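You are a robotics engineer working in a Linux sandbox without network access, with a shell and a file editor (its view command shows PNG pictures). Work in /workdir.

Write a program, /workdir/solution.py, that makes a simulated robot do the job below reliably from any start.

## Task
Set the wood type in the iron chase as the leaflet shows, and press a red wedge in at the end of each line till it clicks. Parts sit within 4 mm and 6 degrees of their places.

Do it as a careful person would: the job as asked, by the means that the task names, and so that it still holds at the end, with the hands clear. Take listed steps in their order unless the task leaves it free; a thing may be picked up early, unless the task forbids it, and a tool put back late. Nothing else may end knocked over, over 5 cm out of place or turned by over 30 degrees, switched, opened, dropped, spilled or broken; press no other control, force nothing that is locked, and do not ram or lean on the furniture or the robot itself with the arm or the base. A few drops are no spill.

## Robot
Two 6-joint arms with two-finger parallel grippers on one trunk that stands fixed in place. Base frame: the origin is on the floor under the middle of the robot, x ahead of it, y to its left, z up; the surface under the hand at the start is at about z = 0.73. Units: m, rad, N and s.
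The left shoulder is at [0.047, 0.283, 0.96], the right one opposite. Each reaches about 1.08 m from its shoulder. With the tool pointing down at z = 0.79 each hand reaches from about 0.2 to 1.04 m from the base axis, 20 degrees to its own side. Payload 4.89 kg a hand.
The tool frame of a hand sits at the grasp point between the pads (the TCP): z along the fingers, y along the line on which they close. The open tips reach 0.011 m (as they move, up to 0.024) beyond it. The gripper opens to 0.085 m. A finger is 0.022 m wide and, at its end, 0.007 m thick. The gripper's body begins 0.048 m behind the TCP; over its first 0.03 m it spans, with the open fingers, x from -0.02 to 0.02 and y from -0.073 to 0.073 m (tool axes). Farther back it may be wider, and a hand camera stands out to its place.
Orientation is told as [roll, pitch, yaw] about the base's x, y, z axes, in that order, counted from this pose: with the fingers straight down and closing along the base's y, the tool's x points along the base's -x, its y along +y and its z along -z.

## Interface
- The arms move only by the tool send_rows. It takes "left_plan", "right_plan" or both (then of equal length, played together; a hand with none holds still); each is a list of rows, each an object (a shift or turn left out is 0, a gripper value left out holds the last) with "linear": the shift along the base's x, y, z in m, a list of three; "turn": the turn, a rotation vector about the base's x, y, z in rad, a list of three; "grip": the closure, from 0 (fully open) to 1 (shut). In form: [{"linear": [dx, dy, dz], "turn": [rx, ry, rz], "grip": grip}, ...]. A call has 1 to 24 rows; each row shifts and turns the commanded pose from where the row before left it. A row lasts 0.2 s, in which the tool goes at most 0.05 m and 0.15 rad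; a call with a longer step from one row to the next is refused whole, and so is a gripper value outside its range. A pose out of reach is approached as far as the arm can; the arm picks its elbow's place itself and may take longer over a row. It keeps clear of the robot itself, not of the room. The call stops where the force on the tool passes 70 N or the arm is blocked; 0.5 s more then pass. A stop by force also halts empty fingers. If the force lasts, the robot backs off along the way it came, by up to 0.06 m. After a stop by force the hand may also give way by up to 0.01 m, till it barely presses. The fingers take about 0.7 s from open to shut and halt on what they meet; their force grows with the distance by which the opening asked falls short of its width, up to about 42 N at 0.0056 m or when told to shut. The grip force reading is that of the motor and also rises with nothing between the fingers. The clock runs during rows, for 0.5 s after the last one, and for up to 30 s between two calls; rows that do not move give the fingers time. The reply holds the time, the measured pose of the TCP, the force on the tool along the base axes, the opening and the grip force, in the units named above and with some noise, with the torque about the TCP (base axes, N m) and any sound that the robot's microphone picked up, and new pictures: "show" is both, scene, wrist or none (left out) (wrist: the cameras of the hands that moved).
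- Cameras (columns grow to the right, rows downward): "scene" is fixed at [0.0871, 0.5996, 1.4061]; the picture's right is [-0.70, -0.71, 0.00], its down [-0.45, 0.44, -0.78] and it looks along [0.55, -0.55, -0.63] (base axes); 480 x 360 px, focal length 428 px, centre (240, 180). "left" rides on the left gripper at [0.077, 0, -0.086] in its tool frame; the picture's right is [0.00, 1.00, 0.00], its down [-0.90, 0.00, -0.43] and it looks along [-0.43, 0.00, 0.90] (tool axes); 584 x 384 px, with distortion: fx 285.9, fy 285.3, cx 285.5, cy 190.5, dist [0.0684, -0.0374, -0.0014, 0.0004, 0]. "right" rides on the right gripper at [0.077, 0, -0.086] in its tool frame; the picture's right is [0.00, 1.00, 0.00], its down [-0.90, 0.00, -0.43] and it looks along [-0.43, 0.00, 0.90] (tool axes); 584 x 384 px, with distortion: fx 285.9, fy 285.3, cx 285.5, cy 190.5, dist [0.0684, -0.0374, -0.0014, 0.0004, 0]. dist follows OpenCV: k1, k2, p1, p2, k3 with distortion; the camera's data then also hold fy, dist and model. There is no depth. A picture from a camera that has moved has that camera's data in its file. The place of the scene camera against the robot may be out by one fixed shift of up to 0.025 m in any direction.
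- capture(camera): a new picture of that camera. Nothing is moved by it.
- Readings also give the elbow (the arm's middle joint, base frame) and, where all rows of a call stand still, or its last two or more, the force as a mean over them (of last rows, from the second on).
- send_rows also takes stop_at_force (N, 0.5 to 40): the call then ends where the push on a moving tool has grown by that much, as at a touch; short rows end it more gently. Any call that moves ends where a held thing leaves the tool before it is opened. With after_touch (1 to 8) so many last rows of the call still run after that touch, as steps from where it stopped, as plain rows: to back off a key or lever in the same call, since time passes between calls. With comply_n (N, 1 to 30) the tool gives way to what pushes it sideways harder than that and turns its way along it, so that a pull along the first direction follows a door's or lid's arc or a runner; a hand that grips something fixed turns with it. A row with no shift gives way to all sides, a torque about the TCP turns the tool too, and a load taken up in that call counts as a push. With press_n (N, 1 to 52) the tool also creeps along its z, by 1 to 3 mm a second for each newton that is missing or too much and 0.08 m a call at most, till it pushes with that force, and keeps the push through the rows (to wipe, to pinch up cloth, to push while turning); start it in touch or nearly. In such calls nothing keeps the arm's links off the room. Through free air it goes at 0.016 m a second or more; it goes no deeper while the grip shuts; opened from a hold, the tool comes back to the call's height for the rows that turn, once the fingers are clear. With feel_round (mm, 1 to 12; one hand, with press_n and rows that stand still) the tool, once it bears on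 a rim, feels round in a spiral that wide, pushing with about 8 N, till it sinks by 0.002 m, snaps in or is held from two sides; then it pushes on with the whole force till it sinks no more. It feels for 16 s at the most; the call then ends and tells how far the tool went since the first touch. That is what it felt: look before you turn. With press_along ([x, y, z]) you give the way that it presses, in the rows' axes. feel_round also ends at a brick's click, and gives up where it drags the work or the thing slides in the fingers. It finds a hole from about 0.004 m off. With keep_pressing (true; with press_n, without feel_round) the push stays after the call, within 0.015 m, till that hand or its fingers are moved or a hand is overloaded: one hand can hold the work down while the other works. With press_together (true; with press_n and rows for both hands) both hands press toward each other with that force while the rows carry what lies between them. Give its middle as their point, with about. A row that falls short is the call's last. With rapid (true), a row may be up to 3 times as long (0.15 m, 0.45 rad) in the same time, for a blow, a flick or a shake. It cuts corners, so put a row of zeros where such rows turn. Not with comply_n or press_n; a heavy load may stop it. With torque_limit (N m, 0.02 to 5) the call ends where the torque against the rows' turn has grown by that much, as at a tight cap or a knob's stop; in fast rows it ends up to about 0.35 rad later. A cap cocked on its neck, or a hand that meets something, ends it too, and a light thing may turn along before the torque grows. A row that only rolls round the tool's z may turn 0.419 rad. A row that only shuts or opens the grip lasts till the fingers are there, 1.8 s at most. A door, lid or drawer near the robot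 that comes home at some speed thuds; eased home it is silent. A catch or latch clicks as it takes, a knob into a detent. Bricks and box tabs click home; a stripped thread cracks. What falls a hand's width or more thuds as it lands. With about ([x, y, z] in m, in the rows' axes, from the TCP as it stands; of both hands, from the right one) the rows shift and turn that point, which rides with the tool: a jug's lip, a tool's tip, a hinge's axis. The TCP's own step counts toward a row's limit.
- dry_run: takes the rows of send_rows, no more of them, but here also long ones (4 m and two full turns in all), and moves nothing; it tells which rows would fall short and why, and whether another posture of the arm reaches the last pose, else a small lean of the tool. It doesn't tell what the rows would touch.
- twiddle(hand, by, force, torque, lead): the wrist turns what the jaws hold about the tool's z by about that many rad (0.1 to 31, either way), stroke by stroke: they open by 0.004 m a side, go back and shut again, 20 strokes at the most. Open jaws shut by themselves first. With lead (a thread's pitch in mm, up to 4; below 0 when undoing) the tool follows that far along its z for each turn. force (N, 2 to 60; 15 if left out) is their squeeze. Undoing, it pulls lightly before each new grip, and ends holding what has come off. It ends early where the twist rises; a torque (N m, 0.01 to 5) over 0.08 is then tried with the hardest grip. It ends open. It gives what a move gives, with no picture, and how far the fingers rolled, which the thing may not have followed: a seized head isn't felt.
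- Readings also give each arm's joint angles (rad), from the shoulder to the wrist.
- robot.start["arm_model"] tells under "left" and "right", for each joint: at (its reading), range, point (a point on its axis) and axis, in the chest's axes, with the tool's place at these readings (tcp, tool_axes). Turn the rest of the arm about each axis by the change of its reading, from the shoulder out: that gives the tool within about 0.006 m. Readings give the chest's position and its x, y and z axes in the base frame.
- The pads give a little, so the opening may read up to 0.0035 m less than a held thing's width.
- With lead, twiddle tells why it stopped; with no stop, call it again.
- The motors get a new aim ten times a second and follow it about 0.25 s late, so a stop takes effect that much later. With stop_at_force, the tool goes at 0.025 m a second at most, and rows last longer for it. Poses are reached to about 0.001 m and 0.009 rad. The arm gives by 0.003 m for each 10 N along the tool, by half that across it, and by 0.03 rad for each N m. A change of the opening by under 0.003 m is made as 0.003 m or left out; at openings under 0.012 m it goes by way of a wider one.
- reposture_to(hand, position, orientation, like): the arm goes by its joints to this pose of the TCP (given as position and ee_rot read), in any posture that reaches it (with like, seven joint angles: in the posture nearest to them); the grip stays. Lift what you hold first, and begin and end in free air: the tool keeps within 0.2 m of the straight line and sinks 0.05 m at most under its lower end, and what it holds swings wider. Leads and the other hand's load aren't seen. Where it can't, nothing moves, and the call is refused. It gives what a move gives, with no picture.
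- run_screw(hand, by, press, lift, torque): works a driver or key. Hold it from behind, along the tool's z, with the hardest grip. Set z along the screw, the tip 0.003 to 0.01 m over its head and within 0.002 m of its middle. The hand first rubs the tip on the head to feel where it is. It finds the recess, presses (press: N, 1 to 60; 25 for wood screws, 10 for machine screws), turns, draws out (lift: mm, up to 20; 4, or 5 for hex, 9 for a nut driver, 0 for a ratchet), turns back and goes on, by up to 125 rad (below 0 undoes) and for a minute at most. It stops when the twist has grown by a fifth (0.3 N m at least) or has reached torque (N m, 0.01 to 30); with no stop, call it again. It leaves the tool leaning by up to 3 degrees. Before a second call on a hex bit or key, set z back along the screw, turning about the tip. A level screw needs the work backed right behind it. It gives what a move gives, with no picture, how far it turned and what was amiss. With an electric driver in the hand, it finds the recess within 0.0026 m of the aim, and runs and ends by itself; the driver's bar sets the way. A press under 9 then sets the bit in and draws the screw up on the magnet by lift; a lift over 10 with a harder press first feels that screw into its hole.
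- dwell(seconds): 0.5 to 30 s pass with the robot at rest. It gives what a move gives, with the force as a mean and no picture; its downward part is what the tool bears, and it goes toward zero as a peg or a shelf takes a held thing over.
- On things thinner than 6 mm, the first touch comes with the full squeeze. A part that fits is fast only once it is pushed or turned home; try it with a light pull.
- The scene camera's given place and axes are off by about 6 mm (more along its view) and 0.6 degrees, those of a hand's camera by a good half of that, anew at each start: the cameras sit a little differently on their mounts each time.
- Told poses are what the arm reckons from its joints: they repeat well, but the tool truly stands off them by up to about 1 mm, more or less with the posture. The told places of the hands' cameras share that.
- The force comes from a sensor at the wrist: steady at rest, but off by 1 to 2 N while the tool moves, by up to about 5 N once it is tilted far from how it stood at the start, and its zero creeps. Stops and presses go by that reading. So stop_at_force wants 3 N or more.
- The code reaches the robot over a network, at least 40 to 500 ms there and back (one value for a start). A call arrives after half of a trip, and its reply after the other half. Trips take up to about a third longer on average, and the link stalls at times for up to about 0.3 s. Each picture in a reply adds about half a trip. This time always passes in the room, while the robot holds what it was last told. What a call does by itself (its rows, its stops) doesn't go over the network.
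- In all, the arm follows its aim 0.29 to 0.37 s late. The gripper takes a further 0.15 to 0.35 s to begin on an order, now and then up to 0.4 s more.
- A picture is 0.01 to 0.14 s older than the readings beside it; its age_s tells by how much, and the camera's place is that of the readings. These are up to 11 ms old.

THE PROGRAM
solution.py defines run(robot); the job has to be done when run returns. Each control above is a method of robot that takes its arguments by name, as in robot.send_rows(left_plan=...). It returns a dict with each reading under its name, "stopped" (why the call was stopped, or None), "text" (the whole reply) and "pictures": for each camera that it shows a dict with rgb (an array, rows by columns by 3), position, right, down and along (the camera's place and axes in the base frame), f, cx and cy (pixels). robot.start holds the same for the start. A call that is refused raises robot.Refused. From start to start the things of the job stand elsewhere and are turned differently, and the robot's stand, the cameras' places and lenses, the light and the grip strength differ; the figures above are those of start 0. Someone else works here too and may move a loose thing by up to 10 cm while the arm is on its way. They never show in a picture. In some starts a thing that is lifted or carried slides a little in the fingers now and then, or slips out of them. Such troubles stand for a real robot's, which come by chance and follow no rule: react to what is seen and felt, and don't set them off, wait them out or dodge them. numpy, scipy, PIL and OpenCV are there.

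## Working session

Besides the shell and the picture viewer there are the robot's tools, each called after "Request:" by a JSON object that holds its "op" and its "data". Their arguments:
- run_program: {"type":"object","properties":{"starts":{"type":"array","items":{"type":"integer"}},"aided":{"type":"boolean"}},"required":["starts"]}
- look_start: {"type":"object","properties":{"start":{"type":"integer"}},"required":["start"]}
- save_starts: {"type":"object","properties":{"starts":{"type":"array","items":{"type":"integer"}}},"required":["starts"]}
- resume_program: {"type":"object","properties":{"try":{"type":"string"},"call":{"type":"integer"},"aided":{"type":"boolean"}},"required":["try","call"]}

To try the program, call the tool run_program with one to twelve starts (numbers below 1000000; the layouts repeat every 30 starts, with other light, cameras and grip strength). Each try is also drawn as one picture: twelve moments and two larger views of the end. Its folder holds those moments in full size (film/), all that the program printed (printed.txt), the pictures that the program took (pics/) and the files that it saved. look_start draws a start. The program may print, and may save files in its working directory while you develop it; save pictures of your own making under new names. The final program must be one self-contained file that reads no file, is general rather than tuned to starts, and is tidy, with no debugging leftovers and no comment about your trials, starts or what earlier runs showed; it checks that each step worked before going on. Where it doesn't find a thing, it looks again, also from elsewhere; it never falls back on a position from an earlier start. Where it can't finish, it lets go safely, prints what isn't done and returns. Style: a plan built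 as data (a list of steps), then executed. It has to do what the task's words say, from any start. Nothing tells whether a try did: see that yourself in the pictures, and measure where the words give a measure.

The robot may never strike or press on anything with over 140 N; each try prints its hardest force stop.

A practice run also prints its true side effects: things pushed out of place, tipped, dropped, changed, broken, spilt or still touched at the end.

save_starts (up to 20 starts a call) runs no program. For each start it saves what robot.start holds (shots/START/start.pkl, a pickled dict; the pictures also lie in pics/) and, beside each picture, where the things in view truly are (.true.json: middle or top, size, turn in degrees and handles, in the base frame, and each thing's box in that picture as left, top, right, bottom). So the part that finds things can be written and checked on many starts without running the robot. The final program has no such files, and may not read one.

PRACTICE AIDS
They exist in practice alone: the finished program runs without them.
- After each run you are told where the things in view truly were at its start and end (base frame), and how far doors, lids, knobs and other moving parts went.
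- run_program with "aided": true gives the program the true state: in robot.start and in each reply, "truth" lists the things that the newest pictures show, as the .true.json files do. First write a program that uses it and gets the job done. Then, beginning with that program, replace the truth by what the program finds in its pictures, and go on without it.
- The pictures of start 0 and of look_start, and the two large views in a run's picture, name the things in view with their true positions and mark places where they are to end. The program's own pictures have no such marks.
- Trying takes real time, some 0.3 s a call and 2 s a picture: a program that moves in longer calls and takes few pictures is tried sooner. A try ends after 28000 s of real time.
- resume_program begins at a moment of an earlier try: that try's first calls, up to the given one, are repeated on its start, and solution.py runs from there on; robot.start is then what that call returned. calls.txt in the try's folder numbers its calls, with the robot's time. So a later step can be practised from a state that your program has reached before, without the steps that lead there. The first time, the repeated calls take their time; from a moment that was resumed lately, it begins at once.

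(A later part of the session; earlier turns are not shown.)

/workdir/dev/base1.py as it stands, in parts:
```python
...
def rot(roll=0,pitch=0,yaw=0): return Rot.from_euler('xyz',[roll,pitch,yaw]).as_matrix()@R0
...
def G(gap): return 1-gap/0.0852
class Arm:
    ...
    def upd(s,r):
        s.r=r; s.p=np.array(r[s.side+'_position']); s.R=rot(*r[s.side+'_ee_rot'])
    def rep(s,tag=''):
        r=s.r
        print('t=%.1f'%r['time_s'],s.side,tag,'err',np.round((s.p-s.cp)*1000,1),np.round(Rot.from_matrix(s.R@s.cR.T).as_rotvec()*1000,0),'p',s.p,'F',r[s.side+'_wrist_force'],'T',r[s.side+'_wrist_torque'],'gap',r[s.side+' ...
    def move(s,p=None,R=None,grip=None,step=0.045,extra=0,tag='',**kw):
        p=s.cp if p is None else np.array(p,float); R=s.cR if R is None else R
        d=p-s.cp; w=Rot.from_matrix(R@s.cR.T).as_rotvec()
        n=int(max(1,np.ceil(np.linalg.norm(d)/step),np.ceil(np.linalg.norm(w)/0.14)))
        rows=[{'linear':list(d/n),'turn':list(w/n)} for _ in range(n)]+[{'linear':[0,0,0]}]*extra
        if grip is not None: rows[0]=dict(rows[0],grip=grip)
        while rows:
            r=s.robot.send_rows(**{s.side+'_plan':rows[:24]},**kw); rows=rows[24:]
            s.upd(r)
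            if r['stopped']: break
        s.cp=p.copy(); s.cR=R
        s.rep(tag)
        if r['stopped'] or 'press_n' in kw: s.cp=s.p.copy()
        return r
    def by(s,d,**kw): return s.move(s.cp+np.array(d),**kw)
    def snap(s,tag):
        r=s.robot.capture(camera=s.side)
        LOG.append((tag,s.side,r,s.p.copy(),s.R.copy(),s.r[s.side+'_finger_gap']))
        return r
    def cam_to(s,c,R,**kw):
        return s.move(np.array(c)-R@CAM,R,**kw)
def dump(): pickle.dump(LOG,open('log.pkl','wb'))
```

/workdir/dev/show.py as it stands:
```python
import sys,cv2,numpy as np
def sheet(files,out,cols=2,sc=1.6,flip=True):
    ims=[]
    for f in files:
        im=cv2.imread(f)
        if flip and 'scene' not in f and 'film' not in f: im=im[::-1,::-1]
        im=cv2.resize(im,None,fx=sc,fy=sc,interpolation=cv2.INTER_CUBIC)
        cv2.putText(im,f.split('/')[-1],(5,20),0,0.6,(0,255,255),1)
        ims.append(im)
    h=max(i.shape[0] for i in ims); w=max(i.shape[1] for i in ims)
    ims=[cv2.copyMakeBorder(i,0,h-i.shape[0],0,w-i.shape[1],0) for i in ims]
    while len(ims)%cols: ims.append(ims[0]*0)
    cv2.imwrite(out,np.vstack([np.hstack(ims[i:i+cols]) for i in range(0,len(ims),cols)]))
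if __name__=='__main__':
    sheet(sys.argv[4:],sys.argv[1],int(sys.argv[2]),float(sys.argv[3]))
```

```bash
cd /workdir; cut -c1-210 runs/005_start0/printed.txt | head -42; f=($(ls runs/005_start0/pics/*.png | grep -v 000_)); python3 dev/show.py tmp/a.png 2 1.6 ${f[@]:0:6}
```

```text
t=3.3 left  err [0.2 0.1 0. ] [-0. -3. -0.] p [0.5002 0.1501 0.8   ] F [0.1, -0.4, 0.1] T [0.09, 0.0, -0.01] gap 0.0852 0.1 None []
t=4.4 left still err [0.3 0.3 0. ] [-0. -3. -0.] p [0.5003 0.1503 0.8   ] F [-0.1, -0.4, 0.2] T [0.08, -0.03, 0.0] gap 0.0852 0.0 None []
t=5.5 left still err [0.3 0.3 0. ] [-0. -3. -0.] p [0.5003 0.1503 0.8   ] F [0.0, -0.2, 0.1] T [0.06, -0.01, 0.0] gap 0.0852 0.1 None []
t=6.6 left small err [0.  0.3 0. ] [-0. -3. -0.] p [0.5003 0.1503 0.8   ] F [-0.1, -0.4, 0.1] T [0.08, -0.03, 0.0] gap 0.0852 0.1 None []
t=7.7 left small err [-0.3  0.3  0. ] [-0. -3. -0.] p [0.5003 0.1503 0.8   ] F [-0.2, -0.4, 0.2] T [0.08, -0.04, 0.0] gap 0.0852 0.1 None []
t=8.8 left small err [-0.6  0.3  0. ] [-0. -3. -0.] p [0.5003 0.1503 0.8   ] F [0.2, -0.4, 0.2] T [0.09, 0.01, -0.01] gap 0.0852 0.1 None []
t=9.9 left small err [-0.3  0.3  0. ] [-0. -3. -0.] p [0.5003 0.1503 0.8   ] F [-0.1, -0.4, 0.2] T [0.08, -0.01, 0.0] gap 0.0852 0.1 None []
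t=11.0 left small err [0.  0.3 0. ] [-0. -3. -0.] p [0.5003 0.1503 0.8   ] F [-0.1, -0.4, 0.0] T [0.07, -0.02, 0.0] gap 0.0852 0.0 None []
t=12.1 left small err [0.3 0.3 0. ] [-0. -3. -0.] p [0.5003 0.1503 0.8   ] F [-0.2, -0.3, 0.3] T [0.07, -0.05, -0.01] gap 0.0852 0.1 None []
t=13.2 left small err [ 0.1 -0.2  0. ] [-0. -2. -0.] p [0.5011 0.1498 0.8   ] F [-0.1, -0.4, 0.1] T [0.09, -0.02, 0.0] gap 0.0852 0.1 None []
t=14.3 left small err [ 0.5  0.3 -0.1] [-2. -3. -0.] p [0.5005 0.1503 0.7999] F [-0.2, -0.3, 0.3] T [0.06, -0.04, 0.0] gap 0.0852 0.0 None []
t=16.2 left above err [ 0.6  0.3 -0.1] [-0. -3. -0.] p [0.5006 0.1503 0.7619] F [-0.5, -0.3, 0.2] T [0.05, -0.1, 0.01] gap 0.0852 0.0 None []
t=19.6 left touch err [0.7 0.1 5.8] [-0. -2. -0.] p [0.5007 0.1501 0.7408] F [0.0, -0.5, 1.3] T [0.06, 0.02, 0.0] gap 0.0852 0.3 stopped in row 14 (left hand): the force on the tool changed by as much as was as
t=21.1 left hold err [0. 0. 0.] [-0. -2. -0.] p [0.5007 0.1501 0.7408] F [0.0, -0.1, 0.7] T [0.05, -0.04, -0.01] gap 0.0852 0.3 None []
t=22.2 left up err [-0.5  0.3  0. ] [-0. -3. -0.] p [0.5002 0.1504 0.7458] F [-0.2, -0.3, -0.4] T [0.05, -0.06, -0.02] gap 0.0852 0.0 None []
t=24.1 left above err [-0.5 -0.6 -0.5] [-0. -3. -0.] p [0.4995 0.1494 0.7615] F [-0.2, -0.2, -0.7] T [0.04, -0.01, -0.02] gap 0.0652 0.0 None []
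t=26.8 left touch err [-0.3 -0.5 12.4] [-0. -2. -0.] p [0.4997 0.1495 0.7474] F [-0.1, 0.0, 1.2] T [0.01, -0.05, 0.02] gap 0.0652 0.5 stopped in row 10 (left hand): the force on the tool changed by as much as w
t=28.3 left hold err [-0.1  0.   0. ] [-0. -2. -0.] p [0.4996 0.1495 0.7474] F [-0.3, 0.0, 0.6] T [0.01, -0.07, 0.02] gap 0.0652 0.1 None []
t=29.4 left up err [0.  0.1 0.1] [-0. -3. -0.] p [0.4997 0.1496 0.7525] F [-0.2, -0.3, -0.3] T [0.06, -0.05, -0.01] gap 0.0652 0.0 None []
t=31.3 left above err [-0.1  0.9  0. ] [-0. -3. -0.] p [0.4999 0.1509 0.762 ] F [-0.1, -0.5, -0.5] T [0.08, -0.03, -0.01] gap 0.0504 0.0 None []
t=33.8 left touch err [ 0.   0.6 15.7] [-0. -2. -0.] p [0.5    0.1506 0.7507] F [-0.1, -0.2, 0.1] T [0.04, -0.06, 0.03] gap 0.0504 0.1 stopped in row 9 (left hand): the force on the tool changed by as much as w
t=35.3 left hold err [0.  0.  0.1] [-0. -2. -0.] p [0.5    0.1506 0.7508] F [-0.3, -0.2, 0.0] T [0.06, -0.08, 0.02] gap 0.0504 0.2 None []
t=36.4 left up err [-0.3  0.1  0.1] [-0. -2. -0.] p [0.4997 0.1507 0.7558] F [-0.3, -0.2, -0.4] T [0.06, -0.04, -0.01] gap 0.0504 0.1 None []
t=38.3 left above err [-0.1 -0.7  0.2] [-2. -3. -0.] p [0.4999 0.1493 0.7622] F [-0.3, 0.0, -0.6] T [0.03, -0.03, -0.01] gap 0.0444 0.0 None []
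t=40.6 left touch err [ 0.3 -0.3 16.7] [-0. -2. -0.] p [0.5003 0.1497 0.7517] F [-0.5, -0.2, 0.6] T [0.05, -0.06, 0.01] gap 0.0444 0.3 stopped in row 8 (left hand): the force on the tool changed by as much as w
t=42.0 left hold err [ 0.  -0.1  0. ] [-0. -2. -0.] p [0.5003 0.1496 0.7517] F [-0.3, -0.2, 0.2] T [0.05, -0.06, 0.01] gap 0.0444 0.1 None []
t=43.3 left up err [0.  0.1 0.1] [-0. -2. -0.] p [0.5003 0.1498 0.7568] F [-0.2, -0.2, -0.4] T [0.05, -0.04, -0.01] gap 0.0444 0.1 None []
t=45.2 left above err [-0.8  0.4  0.1] [-0. -3. -0.] p [0.4992 0.1504 0.7621] F [-0.4, -0.2, -0.5] T [0.03, -0.07, -0.02] gap 0.0384 0.1 None []
t=47.4 left touch err [-0.7  0.5 17.8] [-0. -2. -0.] p [0.4993 0.1505 0.7528] F [-0.3, -0.5, 0.8] T [0.08, -0.04, 0.03] gap 0.0384 0.1 stopped in row 8 (left hand): the force on the tool changed by as much as w
t=48.9 left hold err [0. 0. 0.] [-0. -2. -0.] p [0.4993 0.1505 0.7528] F [-0.3, -0.3, 0.4] T [0.06, -0.05, 0.02] gap 0.0384 0.0 None []
t=50.0 left up err [ 0.2 -0.2 -0.4] [-0. -2. -0.] p [0.4995 0.1503 0.7574] F [-0.2, -0.4, -0.3] T [0.07, -0.04, 0.0] gap 0.0384 0.0 None []
t=51.9 left above err [-0.1 -0.4 -0.4] [-0. -2. -0.] p [0.4999 0.1496 0.7616] F [-0.2, 0.1, -0.5] T [0.01, -0.04, -0.02] gap 0.0204 0.1 None []
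t=54.0 left touch err [-0.1 -0.5 18.9] [-0. -2. -0.] p [0.4999 0.1495 0.7539] F [-0.2, -0.3, 0.6] T [0.05, -0.04, 0.0] gap 0.0204 0.0 stopped in row 7 (left hand): the force on the tool changed by as much as wa
t=55.5 left hold err [0. 0. 0.] [-0. -2. -0.] p [0.4999 0.1495 0.7539] F [-0.3, -0.5, 0.1] T [0.08, -0.06, 0.01] gap 0.0204 0.0 None []
t=56.5 left up err [-0.1  0.2  0.4] [-2. -2. -0.] p [0.4998 0.1497 0.7593] F [-0.4, -0.1, -0.5] T [0.04, -0.06, -0.01] gap 0.0204 0.0 None []
t=58.4 left above err [0.5 0.  0.3] [-2. -2. -0.] p [0.5005 0.15   0.7623] F [-0.2, -0.5, -0.7] T [0.09, -0.05, -0.01] gap 0.0 30.2 None []
t=60.6 left touch err [ 0.3  0.2 18.9] [-0. -2. -0.] p [0.5003 0.1502 0.7539] F [0.0, -0.2, 0.5] T [0.03, -0.04, 0.02] gap 0.0 29.5 stopped in row 7 (left hand): the force on the tool changed by as much as was 
t=62.1 left hold err [0. 0. 0.] [-0. -2. -0.] p [0.5003 0.1502 0.7539] F [-0.2, -0.4, 0.3] T [0.07, -0.04, 0.01] gap 0.0 30.2 None []
t=63.2 left up err [ 0.  -0.2  0. ] [-2. -2. -0.] p [0.5003 0.15   0.7589] F [-0.2, 0.1, -0.2] T [-0.02, -0.02, -0.01] gap 0.0 30.1 None []
t=65.3 left  err [-0.2  0.  -0.3] [-2.  2. -0.] p [0.5998 0.35   0.8497] F [-0.4, -0.7, -0.6] T [0.1, -0.09, 0.01] gap 0.0504 0.1 None []
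t=70.4 left  err [ 0.2  0.5 -0.7] [ 2. -0. -2.] p [0.7322 0.3905 0.8293] F [-0.5, -0.4, 0.1] T [0.05, -0.08, 0.01] gap 0.0504 0.0 None []
t=73.0 left  err [ 0.4 -0.3 -1.3] [ 0.  0. -2.] p [0.7324 0.3897 0.7752] F [0.0, 0.1, 0.1] T [-0.02, -0.01, 0.04] gap 0.0504 0.1 None []
```

View /workdir/tmp/a.png

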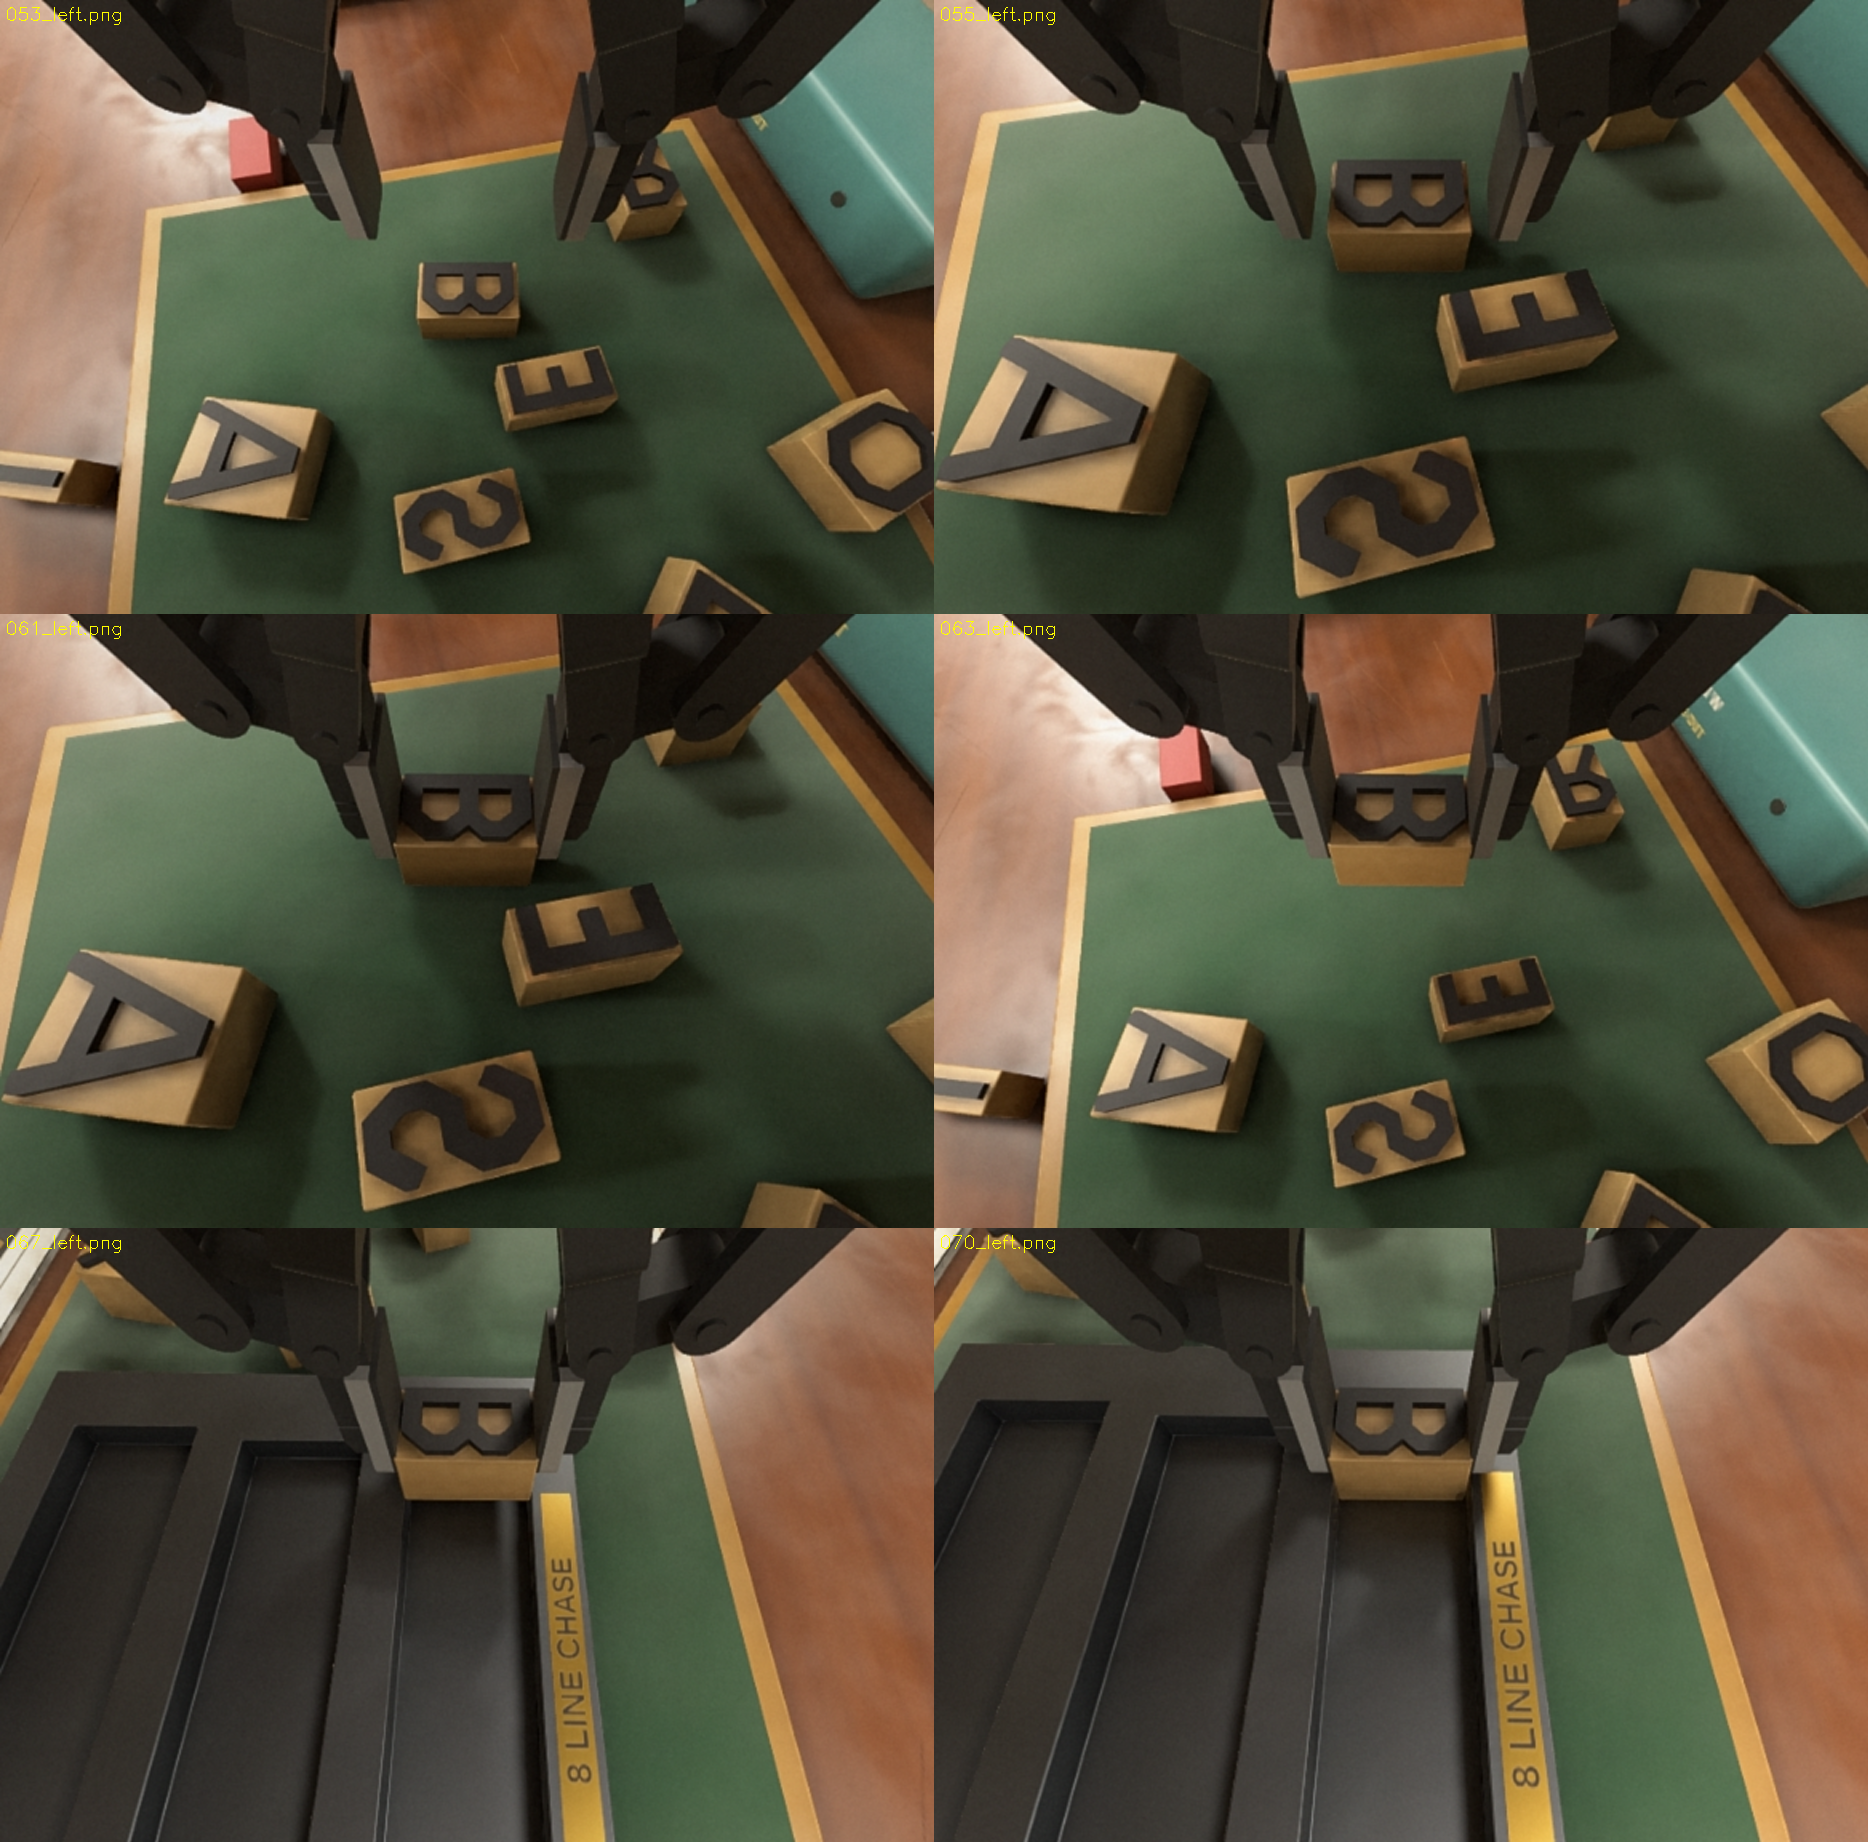

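```bash
cd /workdir && python3 - <<'EOF'
s=open('dev/base1.py').read()
s=s.replace("""        s.cp=p.copy(); s.cR=R
        s.rep(tag)
        if r['stopped'] or 'press_n' in kw: s.cp=s.p.copy()
""","""        if r['stopped'] and np.linalg.norm(d)>0:
            u=d/np.linalg.norm(d); p=s.cp+u*((s.p-s.cp)@u)
        s.cp=p.copy(); s.cR=R
        s.rep(tag)
""").replace("r['stopped'],[l for l","[l[:150] for l")
open('dev/base1.py','w').write(s)
EOF
cat dev/base1.py > solution.py; cat >> solution.py <<'EOF'
def run(robot):
    L=Arm(robot,'left'); Rr=Arm(robot,'right')
    Rr.move([0.45,-0.45,1.0])
    X=0.7443-0.0535; y=0.1251-0.0761
    for name,px,py,pz,yaw,w in [('B',0.732,0.39,0.742,77,0.024),('O',0.847,0.303,0.742,104-180,0.030),('O',0.747,-0.01,0.742,-76,0.030),('K',0.822,-0.034,0.742,169-180,0.028),('S',0.713,0.314,0.742,-90,0.021),('W',0.649,0.4955,0.730,1,0.018)]:
        print('=====',name)
        R=rot(0,0,np.radians(yaw)); place=rot(0,0,np.radians(-90 if name in 'OSW' else 90))
        side=1 if name in 'OSW' else -1
        off=max(0,0.0125-w/2)
        p=np.array([px,py,0])+R[:,0]*off*side
        L.move([p[0],p[1],0.84],rot(0,0,0),grip=G(0.048)); L.move(R=R); L.snap('hover')
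        h=0.0228+(0.011 if name!='W' else 0.0135)
        L.move([p[0],p[1],pz+h],step=0.01,extra=1); L.move(grip=1,tag='grip')
        L.move([p[0],p[1],0.83]); L.snap('lift')
        L.move([0.68,0.15,0.83],rot(0,0,0))
        yy=y+w/2+off+(0.003 if name!='W' else 0.0005)
        L.move([X,yy,0.83],place);  L.move([X,yy,0.7565+h+0.016],extra=2,step=0.02); L.snap('over')
        L.move([X,yy,0.745+h],step=0.002,stop_at_force=6,tag='insert')
        print('block bottom',L.p[2]-h)
        if name=='W': L.snap('w'); break
        L.by([0,0,0.001])
        if name in 'B':
            for k in range(2):
                L.by([0.004,0,0],step=0.0005,stop_at_force=4,tag='+x'); L.by([0,0,0],extra=2,tag='hold')
                L.by([-0.006,0,0],step=0.0005,stop_at_force=4,tag='-x'); L.by([0,0,0],extra=2,tag='hold')
            L.move([X,L.cp[1],L.cp[2]])
        L.by([0,-0.008,0],step=0.001,stop_at_force=5,tag='slide'); print('face',L.p[1]-off-w/2,'nominal',y); L.snap('slid')
        L.move(grip=G(0.043),tag='open')
        L.by([0,0,0.05]); y+=w
    L.move(grip=G(0.043),tag='open'); L.snap('w')
    L.by([0,0,0.03]); L.snap('w')
    L.move(R=rot(0,0,0),grip=1); L.move([X,y+0.0095,0.748+0.02+0.0239+0.012],extra=1); L.snap('w')
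    for f in (5,10,15,20,25,30,35,40):
        r=L.move([X,y+0.0095,0.748+0.02+0.0239-0.014],step=0.001,stop_at_force=f,tag='press%d'%f); print('top',L.p[2]-0.0239,[k for k in r if 'left' not in k and 'right' not in k]); 
        L.by([0,0,0.002])
    L.by([0,0,0.06]); L.snap('w')
    L.cam_to([0.66,0.125,0.89],rot(0,0,0),grip=0); L.snap('end')
    dump()
EOF
```

```text
(no output)
```

Request:
{"op": "run_program", "data": {"starts": [0], "aided": true}}

```text
start 0: the program ran to its end; ended at 242 s after 135 calls; force stops 0; side effects: none; picture: runs/006_start0/film.png
truly, at the start (base frame, m): letter c block middle [0.708, -0.084, 0.754], turned 21.0 degrees; letter a block middle [0.65, 0.348, 0.754], turned -110.0 degrees; letter r block middle [0.817, 0.428, 0.754], turned 178.0 degrees; letter d block middle [0.772, 0.266, 0.754], turned 132.0 degrees; letter s block middle [0.59, -0.213, 0.75], turned -112.0 degrees; letter c block middle [0.766, -0.081, 0.754], turned -151.0 degrees; letter o block middle [0.862, 0.1, 0.754], turned -176.0 degrees; letter i block middle [0.571, 0.362, 0.742], turned 71.0 degrees; letter n block middle [0.777, -0.237, 0.75], turned -140.0 degrees; letter s block middle [0.713, 0.314, 0.754], turned -90.0 degrees; letter b block middle [0.732, 0.39, 0.754], turned 77.0 degrees; letter o block middle [0.847, 0.303, 0.754], turned 104.0 degrees; letter o block middle [0.747, -0.01, 0.754], turned -76.0 degrees; letter k block middle [0.822, -0.034, 0.754], turned 169.0 degrees; letter s block middle [0.822, -0.173, 0.754], turned 100.0 degrees; red wedge middle [0.649, 0.495, 0.74], turned -179.0 degrees
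truly, at the end (base frame, m): letter c block middle [0.708, -0.084, 0.754], turned 21.0 degrees; letter a block middle [0.65, 0.348, 0.754], turned -110.0 degrees; letter r block middle [0.817, 0.428, 0.754], turned 178.0 degrees; letter d block middle [0.772, 0.266, 0.754], turned 132.0 degrees; letter s block middle [0.589, -0.213, 0.75], turned -112.0 degrees; letter c block middle [0.766, -0.081, 0.754], turned -151.0 degrees; letter o block middle [0.862, 0.1, 0.754], turned -176.0 degrees; letter i block middle [0.571, 0.362, 0.742], turned 71.0 degrees; letter n block middle [0.777, -0.237, 0.75], turned -140.0 degrees; letter s block middle [0.691, 0.171, 0.76], turned -90.0 degrees; letter b block middle [0.691, 0.06, 0.76], turned 90.0 degrees; letter o block middle [0.691, 0.087, 0.76], turned 90.0 degrees; letter o block middle [0.691, 0.117, 0.76], turned -90.0 degrees; letter k block middle [0.691, 0.146, 0.76], turned -90.0 degrees; letter s block middle [0.822, -0.173, 0.754], turned 100.0 degrees; red wedge middle [0.691, 0.192, 0.758], turned 91.0 degrees
[0.6899 0.1901 0.7919] F [0.0, -0.4, 1.4] T [0.06, 0.04, -0.02] gap 0.0 32.0 ["stopped in row 13 (left hand): the force on the tool changed by as much as was asked; the commanded pose now lies on the row's line, as far along as t"]
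top 0.768 ['stopped', 'text', 'time_s', 'chest position', 'chest axes', 'truth', 'pictures']
t=220.6 left  err [-1.1 -1.3 -0.7] [ 2.  2. -0.] p [0.6897 0.1902 0.7932] F [0.3, -0.5, -0.1] T [0.09, 0.04, -0.01] gap 0.0 31.3 []
t=224.5 left press25 err [-1.  -1.4  0. ] [3. 0. 0.] p [0.6898 0.1901 0.7918] F [-0.5, -0.4, 3.1] T [0.07, 0.06, 0.0] gap 0.0 31.8 ["stopped in row 16 (left hand): the force on the tool changed by as much as was asked; the commanded pose now lies on the row's line, as far along as t"]
top 0.7678999999999999 ['stopped', 'text', 'time_s', 'chest position', 'chest axes', 'truth', 'pictures']
t=225.7 left  err [-1.1 -1.6 -0.7] [ 2.  2. -0.] p [0.6897 0.1899 0.7931] F [0.2, -0.6, -0.1] T [0.1, 0.03, -0.01] gap 0.0 31.2 []
t=229.8 left press30 err [-1.  -1.5  0. ] [3. 0. 0.] p [0.6898 0.19   0.7916] F [-0.4, -0.1, 3.3] T [0.07, 0.03, 0.0] gap 0.0 32.0 ["stopped in row 16 (left hand): the force on the tool changed by as much as was asked; the commanded pose now lies on the row's line, as far along as t"]
top 0.7676999999999999 ['stopped', 'text', 'time_s', 'chest position', 'chest axes', 'truth', 'pictures']
t=230.8 left  err [-1.1 -1.4 -1. ] [ 2.  2. -0.] p [0.6897 0.1901 0.7926] F [0.1, -0.2, 0.0] T [0.04, 0.01, 0.02] gap 0.0 30.9 []
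t=234.9 left press35 err [-0.9 -1.4 13.8] [3. 0. 0.] p [0.6899 0.1901 0.7917] F [-8.0, 2.0, 30.8] T [0.1, 0.28, 0.02] gap 0.0 32.1 []
top 0.7677999999999999 ['stopped', 'text', 'time_s', 'chest position', 'chest axes', 'truth', 'pictures']
t=236.0 left  err [-0.9 -1.5 11.9] [3. 0. 0.] p [0.6899 0.19   0.7918] F [-7.6, 1.8, 28.5] T [0.09, 0.25, 0.01] gap 0.0 31.9 []
t=237.6 left press40 err [-0.8 -1.5 13.8] [3. 0. 0.] p [0.69   0.19   0.7917] F [-8.6, 2.3, 32.8] T [0.08, 0.32, 0.0] gap 0.0 31.5 []
top 0.7677999999999999 ['stopped', 'text', 'time_s', 'chest position', 'chest axes', 'truth', 'pictures']
t=238.7 left  err [-0.7 -1.5 11.9] [3. 0. 0.] p [0.6901 0.19   0.7918] F [-7.5, 1.9, 28.4] T [0.09, 0.25, 0.01] gap 0.0 32.0 []
t=240.0 left  err [-1.3 -1.8 -1.3] [ 2.  2. -0.] p [0.6895 0.1897 0.8386] F [0.4, -0.3, -0.4] T [0.04, 0.06, -0.01] gap 0.0 31.6 []
t=241.6 left  err [-1.7 -1.8 -1.3] [0. 2. 0.] p [0.7353 0.1232 0.8027] F [0.6, -0.2, 0.0] T [0.01, 0.07, -0.01] gap 0.0852 0.1 []
```

```bash
cd /workdir; grep -E "=====|insert|bottom|x err|hold|slide|face|press|top|grip|open" runs/006_start0/printed.txt | sed 's/stopped in row.*got/STOP/; s/"stopped in row[^"]*"/STOP/' | cut -c1-260; f=($(ls runs/006_start0/pics/*.png | grep -v 000_)); python3 dev/show.py tmp/a.png 3 1.1 ${f[@]: -9}
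```

```text
===== B
t=11.0 left grip err [-0.6  0.8  0. ] [0. 2. 0.] p [0.7315 0.3913 0.7758] F [-0.4, -0.3, 0.4] T [0.05, -0.04, 0.02] gap 0.038 41.5 []
t=24.8 left insert err [-0.2  0.7  0. ] [ 2.  2. -4.] p [0.6906 0.0652 0.7817] F [-0.1, -0.5, 0.5] T [0.02, -0.06, 0.02] gap 0.038 42.2 [STOP]
block bottom 0.7479
t=27.5 left +x err [ 0.   1.2 -0.2] [ 3.  2. -4.] p [0.6904 0.0657 0.7825] F [-1.1, -0.4, -0.1] T [0.02, -0.05, 0.01] gap 0.038 41.4 [STOP]
t=29.0 left hold err [ 0.   1.2 -0.2] [ 3.  2. -4.] p [0.6904 0.0657 0.7825] F [-0.6, -0.3, -0.1] T [0.04, -0.03, 0.01] gap 0.038 41.6 []
t=30.9 left -x err [0.  1.2 0.1] [ 3. -0. -4.] p [0.6896 0.0657 0.7828] F [0.8, -0.4, -0.3] T [0.06, -0.05, 0.0] gap 0.038 41.7 [STOP]
t=32.4 left hold err [0.  1.2 0.1] [ 3. -0. -4.] p [0.6896 0.0657 0.7828] F [0.3, -0.5, -0.3] T [0.07, -0.06, -0.01] gap 0.038 42.0 []
t=34.5 left +x err [ 0.   1.  -0.2] [ 3.  2. -4.] p [0.6906 0.0655 0.7825] F [-1.3, -0.5, -0.4] T [0.07, -0.03, 0.01] gap 0.038 41.6 [STOP]
t=36.0 left hold err [ 0.   1.  -0.2] [ 3.  2. -4.] p [0.6906 0.0655 0.7825] F [-0.5, -0.3, -0.7] T [0.05, -0.01, 0.01] gap 0.038 41.5 []
t=37.9 left -x err [ 0.   1.1 -0.2] [ 3. -0. -4.] p [0.6898 0.0656 0.7825] F [0.6, -0.3, -0.4] T [0.07, -0.06, 0.02] gap 0.038 41.6 [STOP]
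t=39.4 left hold err [ 0.   1.1 -0.2] [ 3. -0. -4.] p [0.6898 0.0656 0.7825] F [0.4, -0.3, -0.5] T [0.04, -0.02, 0.02] gap 0.038 41.5 []
t=43.0 left slide err [-0.1  0.  -0.5] [7. 5. 0.] p [0.6907 0.0608 0.7822] F [-0.4, 0.8, 0.0] T [0.0, 0.0, 0.02] gap 0.038 42.1 [STOP]
face 0.048299999999999996 nominal 0.04899999999999999
t=45.3 left open err [-0.2  0.  -0.5] [ 2. -2.  0.] p [0.6906 0.0608 0.7822] F [0.0, 0.2, -0.2] T [-0.02, 0.0, -0.01] gap 0.0428 0.1 []
===== O
t=57.2 left grip err [-0.5 -0.1 -0.1] [-2.  1. -2.] p [0.8465 0.3029 0.7757] F [-0.3, -0.3, 0.6] T [0.09, -0.02, 0.02] gap 0.038 41.7 []
t=71.0 left insert err [-0.3  0.1  0. ] [-2.  0. -0.] p [0.6905 0.0911 0.7818] F [0.0, -0.4, 0.9] T [0.06, -0.03, 0.01] gap 0.038 41.7 [STOP]
block bottom 0.748
t=74.4 left slide err [-0.4  0.  -0.2] [0. 0. 2.] p [0.6904 0.0872 0.7826] F [0.0, 1.5, -0.5] T [0.05, -0.01, 0.0] gap 0.038 41.8 [STOP]
face 0.0722 nominal 0.07299999999999998
t=76.2 left open err [-0.4  0.  -0.2] [-2. -0.  2.] p [0.6904 0.0872 0.7826] F [0.0, 0.0, -0.2] T [-0.01, 0.0, 0.0] gap 0.0428 0.1 []
===== O
t=88.7 left grip err [ 0.3 -0.3 -0.7] [-1. -0.  1.] p [ 0.7473 -0.0103  0.7751] F [0.0, 0.0, 0.5] T [0.02, -0.03, 0.02] gap 0.038 42.1 []
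t=102.3 left insert err [-0.4  0.4  0. ] [ 4. -0. -3.] p [0.6904 0.1214 0.7811] F [-0.1, -0.1, 0.7] T [0.02, -0.02, 0.01] gap 0.038 42.2 [STOP]
block bottom 0.7473000000000001
t=106.1 left slide err [-0.1  0.   0.4] [ 6. -0. -1.] p [0.6907 0.1151 0.7825] F [-0.5, 1.0, -0.5] T [0.05, -0.01, 0.03] gap 0.038 41.8 [STOP]
face 0.1001 nominal 0.10299999999999998
t=108.1 left open err [-0.1  0.   0.4] [ 4. -0. -1.] p [0.6907 0.1151 0.7825] F [0.0, -0.1, -0.3] T [0.01, 0.0, 0.0] gap 0.0428 0.0 []
===== K
t=119.2 left grip err [-0.7  0.3  0.8] [ 0.  0. -2.] p [ 0.8213 -0.0337  0.7766] F [0.0, -0.1, 0.2] T [0.0, -0.03, 0.02] gap 0.038 41.7 []
t=132.1 left insert err [-0.4  0.   0. ] [-2.  0. -2.] p [0.6904 0.15   0.7823] F [0.1, -0.1, 0.6] T [0.0, 0.01, 0.02] gap 0.038 41.4 [STOP]
block bottom 0.7484999999999999
t=135.9 left slide err [-0.6  0.   0. ] [ 2. -0. -2.] p [0.6902 0.145  0.7833] F [0.1, 1.7, -0.4] T [0.09, 0.01, -0.03] gap 0.038 41.2 [STOP]
face 0.13099999999999998 nominal 0.13299999999999998
t=137.7 left open err [-0.6  0.   0.1] [ 0.  0. -2.] p [0.6902 0.145  0.7834] F [0.0, -0.3, -0.3] T [0.05, -0.01, -0.03] gap 0.0428 0.1 []
===== S
t=150.6 left grip err [-1.2 -0.9  0.7] [-3.  2.  4.] p [0.7118 0.3151 0.7765] F [-0.1, 0.0, 2.6] T [0.0, 0.04, -0.01] gap 0.038 41.6 []
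t=164.7 left insert err [-0.7 -0.9  0. ] [-2. -0.  2.] p [0.6901 0.1756 0.7825] F [0.5, -0.6, 0.8] T [0.1, 0.05, -0.01] gap 0.038 42.0 [STOP]
block bottom 0.7486999999999999
t=168.2 left slide err [-0.8  0.   0.1] [0. 0. 2.] p [0.69   0.1723 0.7836] F [0.2, 1.8, -0.4] T [0.08, 0.05, -0.01] gap 0.038 41.5 [STOP]
face 0.1598 nominal 0.16099999999999998
t=170.8 left open err [-0.7  0.   0.1] [0. 0. 2.] p [0.6901 0.1723 0.7836] F [0.3, -0.2, -0.5] T [0.03, 0.04, 0.0] gap 0.0428 0.0 []
===== W
t=182.0 left grip err [-0.6 -0.9  0.1] [ 0. -3. -2.] p [0.6449 0.4945 0.7664] F [0.2, -0.6, 2.8] T [0.06, 0.02, -0.01] gap 0.038 41.6 []
t=195.1 left insert err [-0.8 -0.8  0. ] [ 2. -2.  2.] p [0.69   0.1942 0.7856] F [0.3, 1.4, 0.7] T [0.06, 0.01, 0.01] gap 0.038 41.8 [STOP]
block bottom 0.7493
t=197.3 left open err [-1.2 -2.2  0.2] [ 2. -2.  2.] p [0.6896 0.1928 0.7858] F [0.2, 0.0, -0.2] T [0.0, 0.03, 0.0] gap 0.0428 0.1 []
t=207.9 left press5 err [-0.8 -1.6  0. ] [ 2.  2. -0.] p [0.69   0.1899 0.7931] F [0.2, -0.3, 0.9] T [0.05, -0.02, 0.01] gap 0.0 31.9 [STOP]
top 0.7692 ['stopped', 'text', 'time_s', 'chest position', 'chest axes', 'truth', 'pictures']
t=211.4 left press10 err [-1.  -1.6  0. ] [ 3.  2. -0.] p [0.6898 0.1899 0.7929] F [0.2, -0.3, 1.3] T [0.06, -0.01, -0.02] gap 0.0 31.6 [STOP]
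top 0.769 ['stopped', 'text', 'time_s', 'chest position', 'chest axes', 'truth', 'pictures']
t=215.2 left press15 err [-1.  -1.6  0. ] [3. 0. 0.] p [0.6898 0.1899 0.7918] F [0.6, -0.1, 1.1] T [0.03, 0.04, 0.0] gap 0.0 32.1 ['heard: snap', STOP]
top 0.7678999999999999 ['stopped', 'text', 'time_s', 'chest position', 'chest axes', 'heard', 'truth', 'pictures']
t=219.5 left press20 err [-0.9 -1.4  0. ] [ 2.  2. -0.] p [0.6899 0.1901 0.7919] F [0.0, -0.4, 1.4] T [0.06, 0.04, -0.02] gap 0.0 32.0 [STOP]
top 0.768 ['stopped', 'text', 'time_s', 'chest position', 'chest axes', 'truth', 'pictures']
t=224.5 left press25 err [-1.  -1.4  0. ] [3. 0. 0.] p [0.6898 0.1901 0.7918] F [-0.5, -0.4, 3.1] T [0.07, 0.06, 0.0] gap 0.0 31.8 [STOP]
top 0.7678999999999999 ['stopped', 'text', 'time_s', 'chest position', 'chest axes', 'truth', 'pictures']
t=229.8 left press30 err [-1.  -1.5  0. ] [3. 0. 0.] p [0.6898 0.19   0.7916] F [-0.4, -0.1, 3.3] T [0.07, 0.03, 0.0] gap 0.0 32.0 [STOP]
top 0.7676999999999999 ['stopped', 'text', 'time_s', 'chest position', 'chest axes', 'truth', 'pictures']
t=234.9 left press35 err [-0.9 -1.4 13.8] [3. 0. 0.] p [0.6899 0.1901 0.7917] F [-8.0, 2.0, 30.8] T [0.1, 0.28, 0.02] gap 0.0 32.1 []
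top 0.7677999999999999 ['stopped', 'text', 'time_s', 'chest position', 'chest axes', 'truth', 'pictures']
t=237.6 left press40 err [-0.8 -1.5 13.8] [3. 0. 0.] p [0.69   0.19   0.7917] F [-8.6, 2.3, 32.8] T [0.08, 0.32, 0.0] gap 0.0 31.5 []
top 0.7677999999999999 ['stopped', 'text', 'time_s', 'chest position', 'chest axes', 'truth', 'pictures']
```

View /workdir/tmp/a.png

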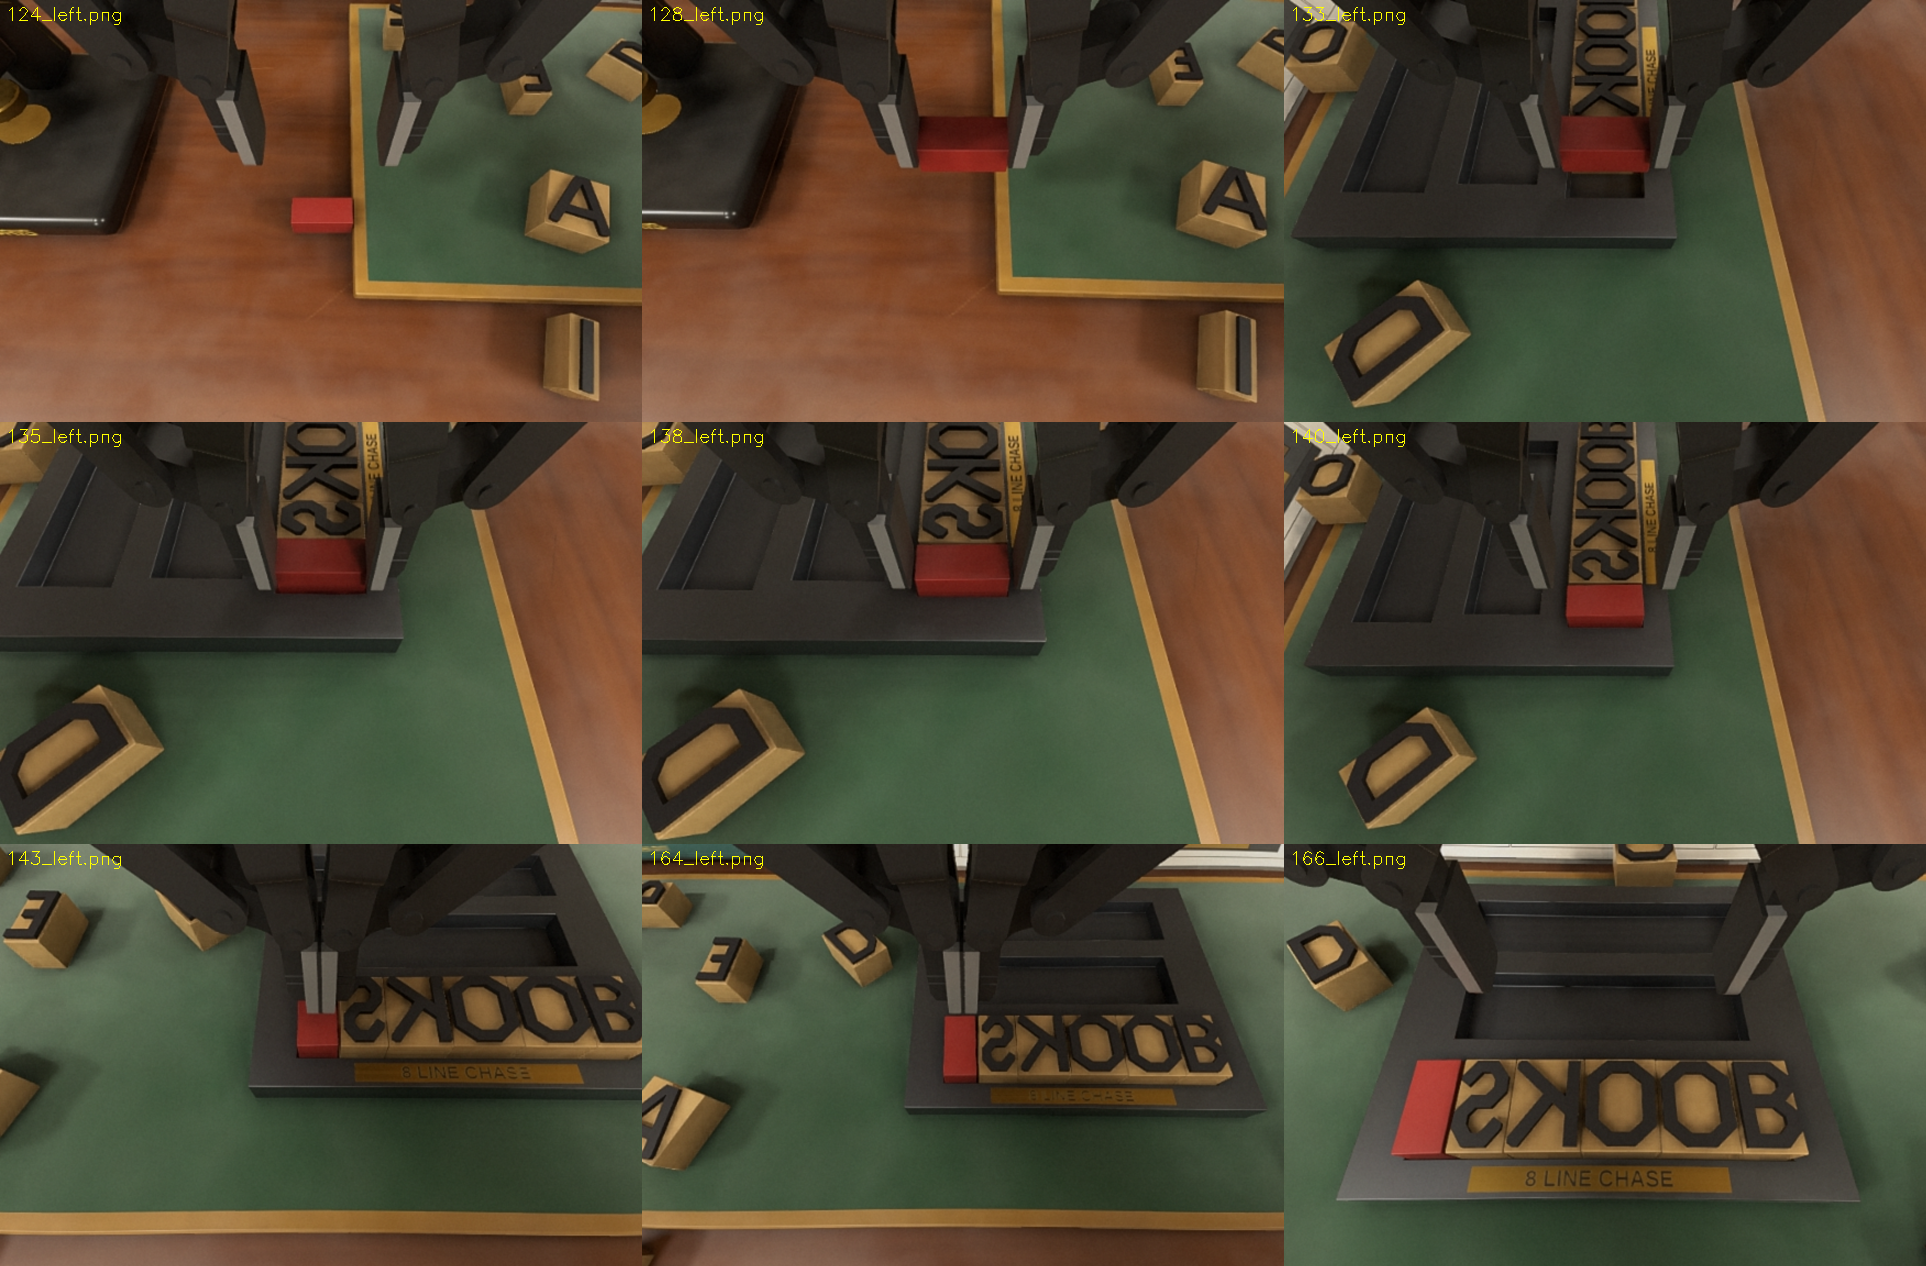

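```bash
cd /workdir && cat dev/base1.py > solution.py; cat >> solution.py <<'EOF'
def run(robot):
    L=Arm(robot,'left'); Rr=Arm(robot,'right')
    z=0.7817
    X=0.6901
    for dx in (0.7,-0.7,1.1,-1.1,1.6,-1.6,2.2,-2.2):
        print('== dx',dx)
        L.by([0,0,0.013])
        L.move([X+dx/1000,0.09,z+0.013],extra=1)
        L.by([X+dx/1000-L.p[0],0,0],extra=1)
        L.move([L.cp[0],0.09,z-0.004],step=0.002,stop_at_force=6,tag='insert')
        if L.p[2]>z+0.002:
            L.by([0,0,-0.002],extra=3,tag='load')
            L.by([-np.sign(dx)*0.003,0,0],step=0.0003,extra=1,tag='slide')
            L.move([L.cp[0],0.09,z-0.004],step=0.002,stop_at_force=6,tag='insert2')
    for dx in (1.5,-2.5):
        print('== feel dx',dx)
        L.by([0,0,0.013])
        L.move([X+dx/1000,0.09,z+0.010],extra=1)
        r=robot.send_rows(left_plan=[{'linear':[0,0,0]}]*3,press_n=8,feel_round=4); L.upd(r); L.rep('feel'); print(r['text'].split('\n')[0], r['stopped']); L.cp=L.p.copy()
        L.snap('feel')
    L.by([0,0,0.013]); L.move([X,0.09,z+0.013]); L.move([X,0.09,z-0.004],step=0.002,stop_at_force=6,tag='insert')
    L.by([0,0,0.001])
    L.by([0,-0.05,0],step=0.002,stop_at_force=5,tag='slide')
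    L.by([0,-0.02,0],step=0.001,stop_at_force=30,tag='slide hard'); L.snap('hard')
    L.by([0,0.003,0]); L.move(grip=G(0.044)); L.by([0,0,0.05]); L.move(grip=0)
    L.move([0.7,0.2,0.85],rot(0,0,0))
    def around(A,x,y,z,tag):
        A.cam_to([x-0.005,y,z+0.125],rot(0,0.05,0)); A.snap(tag)
    for n,x,y,z in [('A',0.65,0.348,0.765),('R',0.817,0.428,0.765),('D',0.772,0.266,0.765),('S',0.713,0.314,0.765),('E',0.755,0.345,0.765),('I',0.571,0.362,0.765),('B',0.69,0.06,0.771),('W',0.649,0.495,0.75)]:
        if n=='R': L.cam_to([x-0.03,y,z+0.14],rot(0,0.0,0)); L.snap(n)
        else: around(L,x,y,z,n)
    L.cam_to([0.649,0.60,0.85],rot(0,-0.35,-np.pi/2)); L.snap('Wend')
    L.cam_to([0.649,0.60,0.82],rot(0,-0.6,-np.pi/2)); L.snap('Wend')
    L.move([0.5,0.45,0.95],rot(0,0,0))
    for c,R in [([0.70,0.125,0.92],rot(0,0.1,0)),([0.745,0.17,0.90],rot(0,0,-np.pi/2)),([0.745,0.12,0.90],rot(0,0,0)),([0.745,0.08,0.90],rot(0,0,np.pi/2))]:
        Rr.cam_to(c,R); Rr.snap('chase')
    for n,x,y,z in [('O',0.747,-0.01,0.765),('C',0.708,-0.084,0.765),('C',0.766,-0.081,0.765),('K',0.80,-0.034,0.775),('N',0.777,-0.237,0.77),('W',0.62,-0.15,0.765),('W',0.6,-0.03,0.765)]:
        around(Rr,x,y,z,n)
    dump()
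EOF
```

```text
(no output)
```

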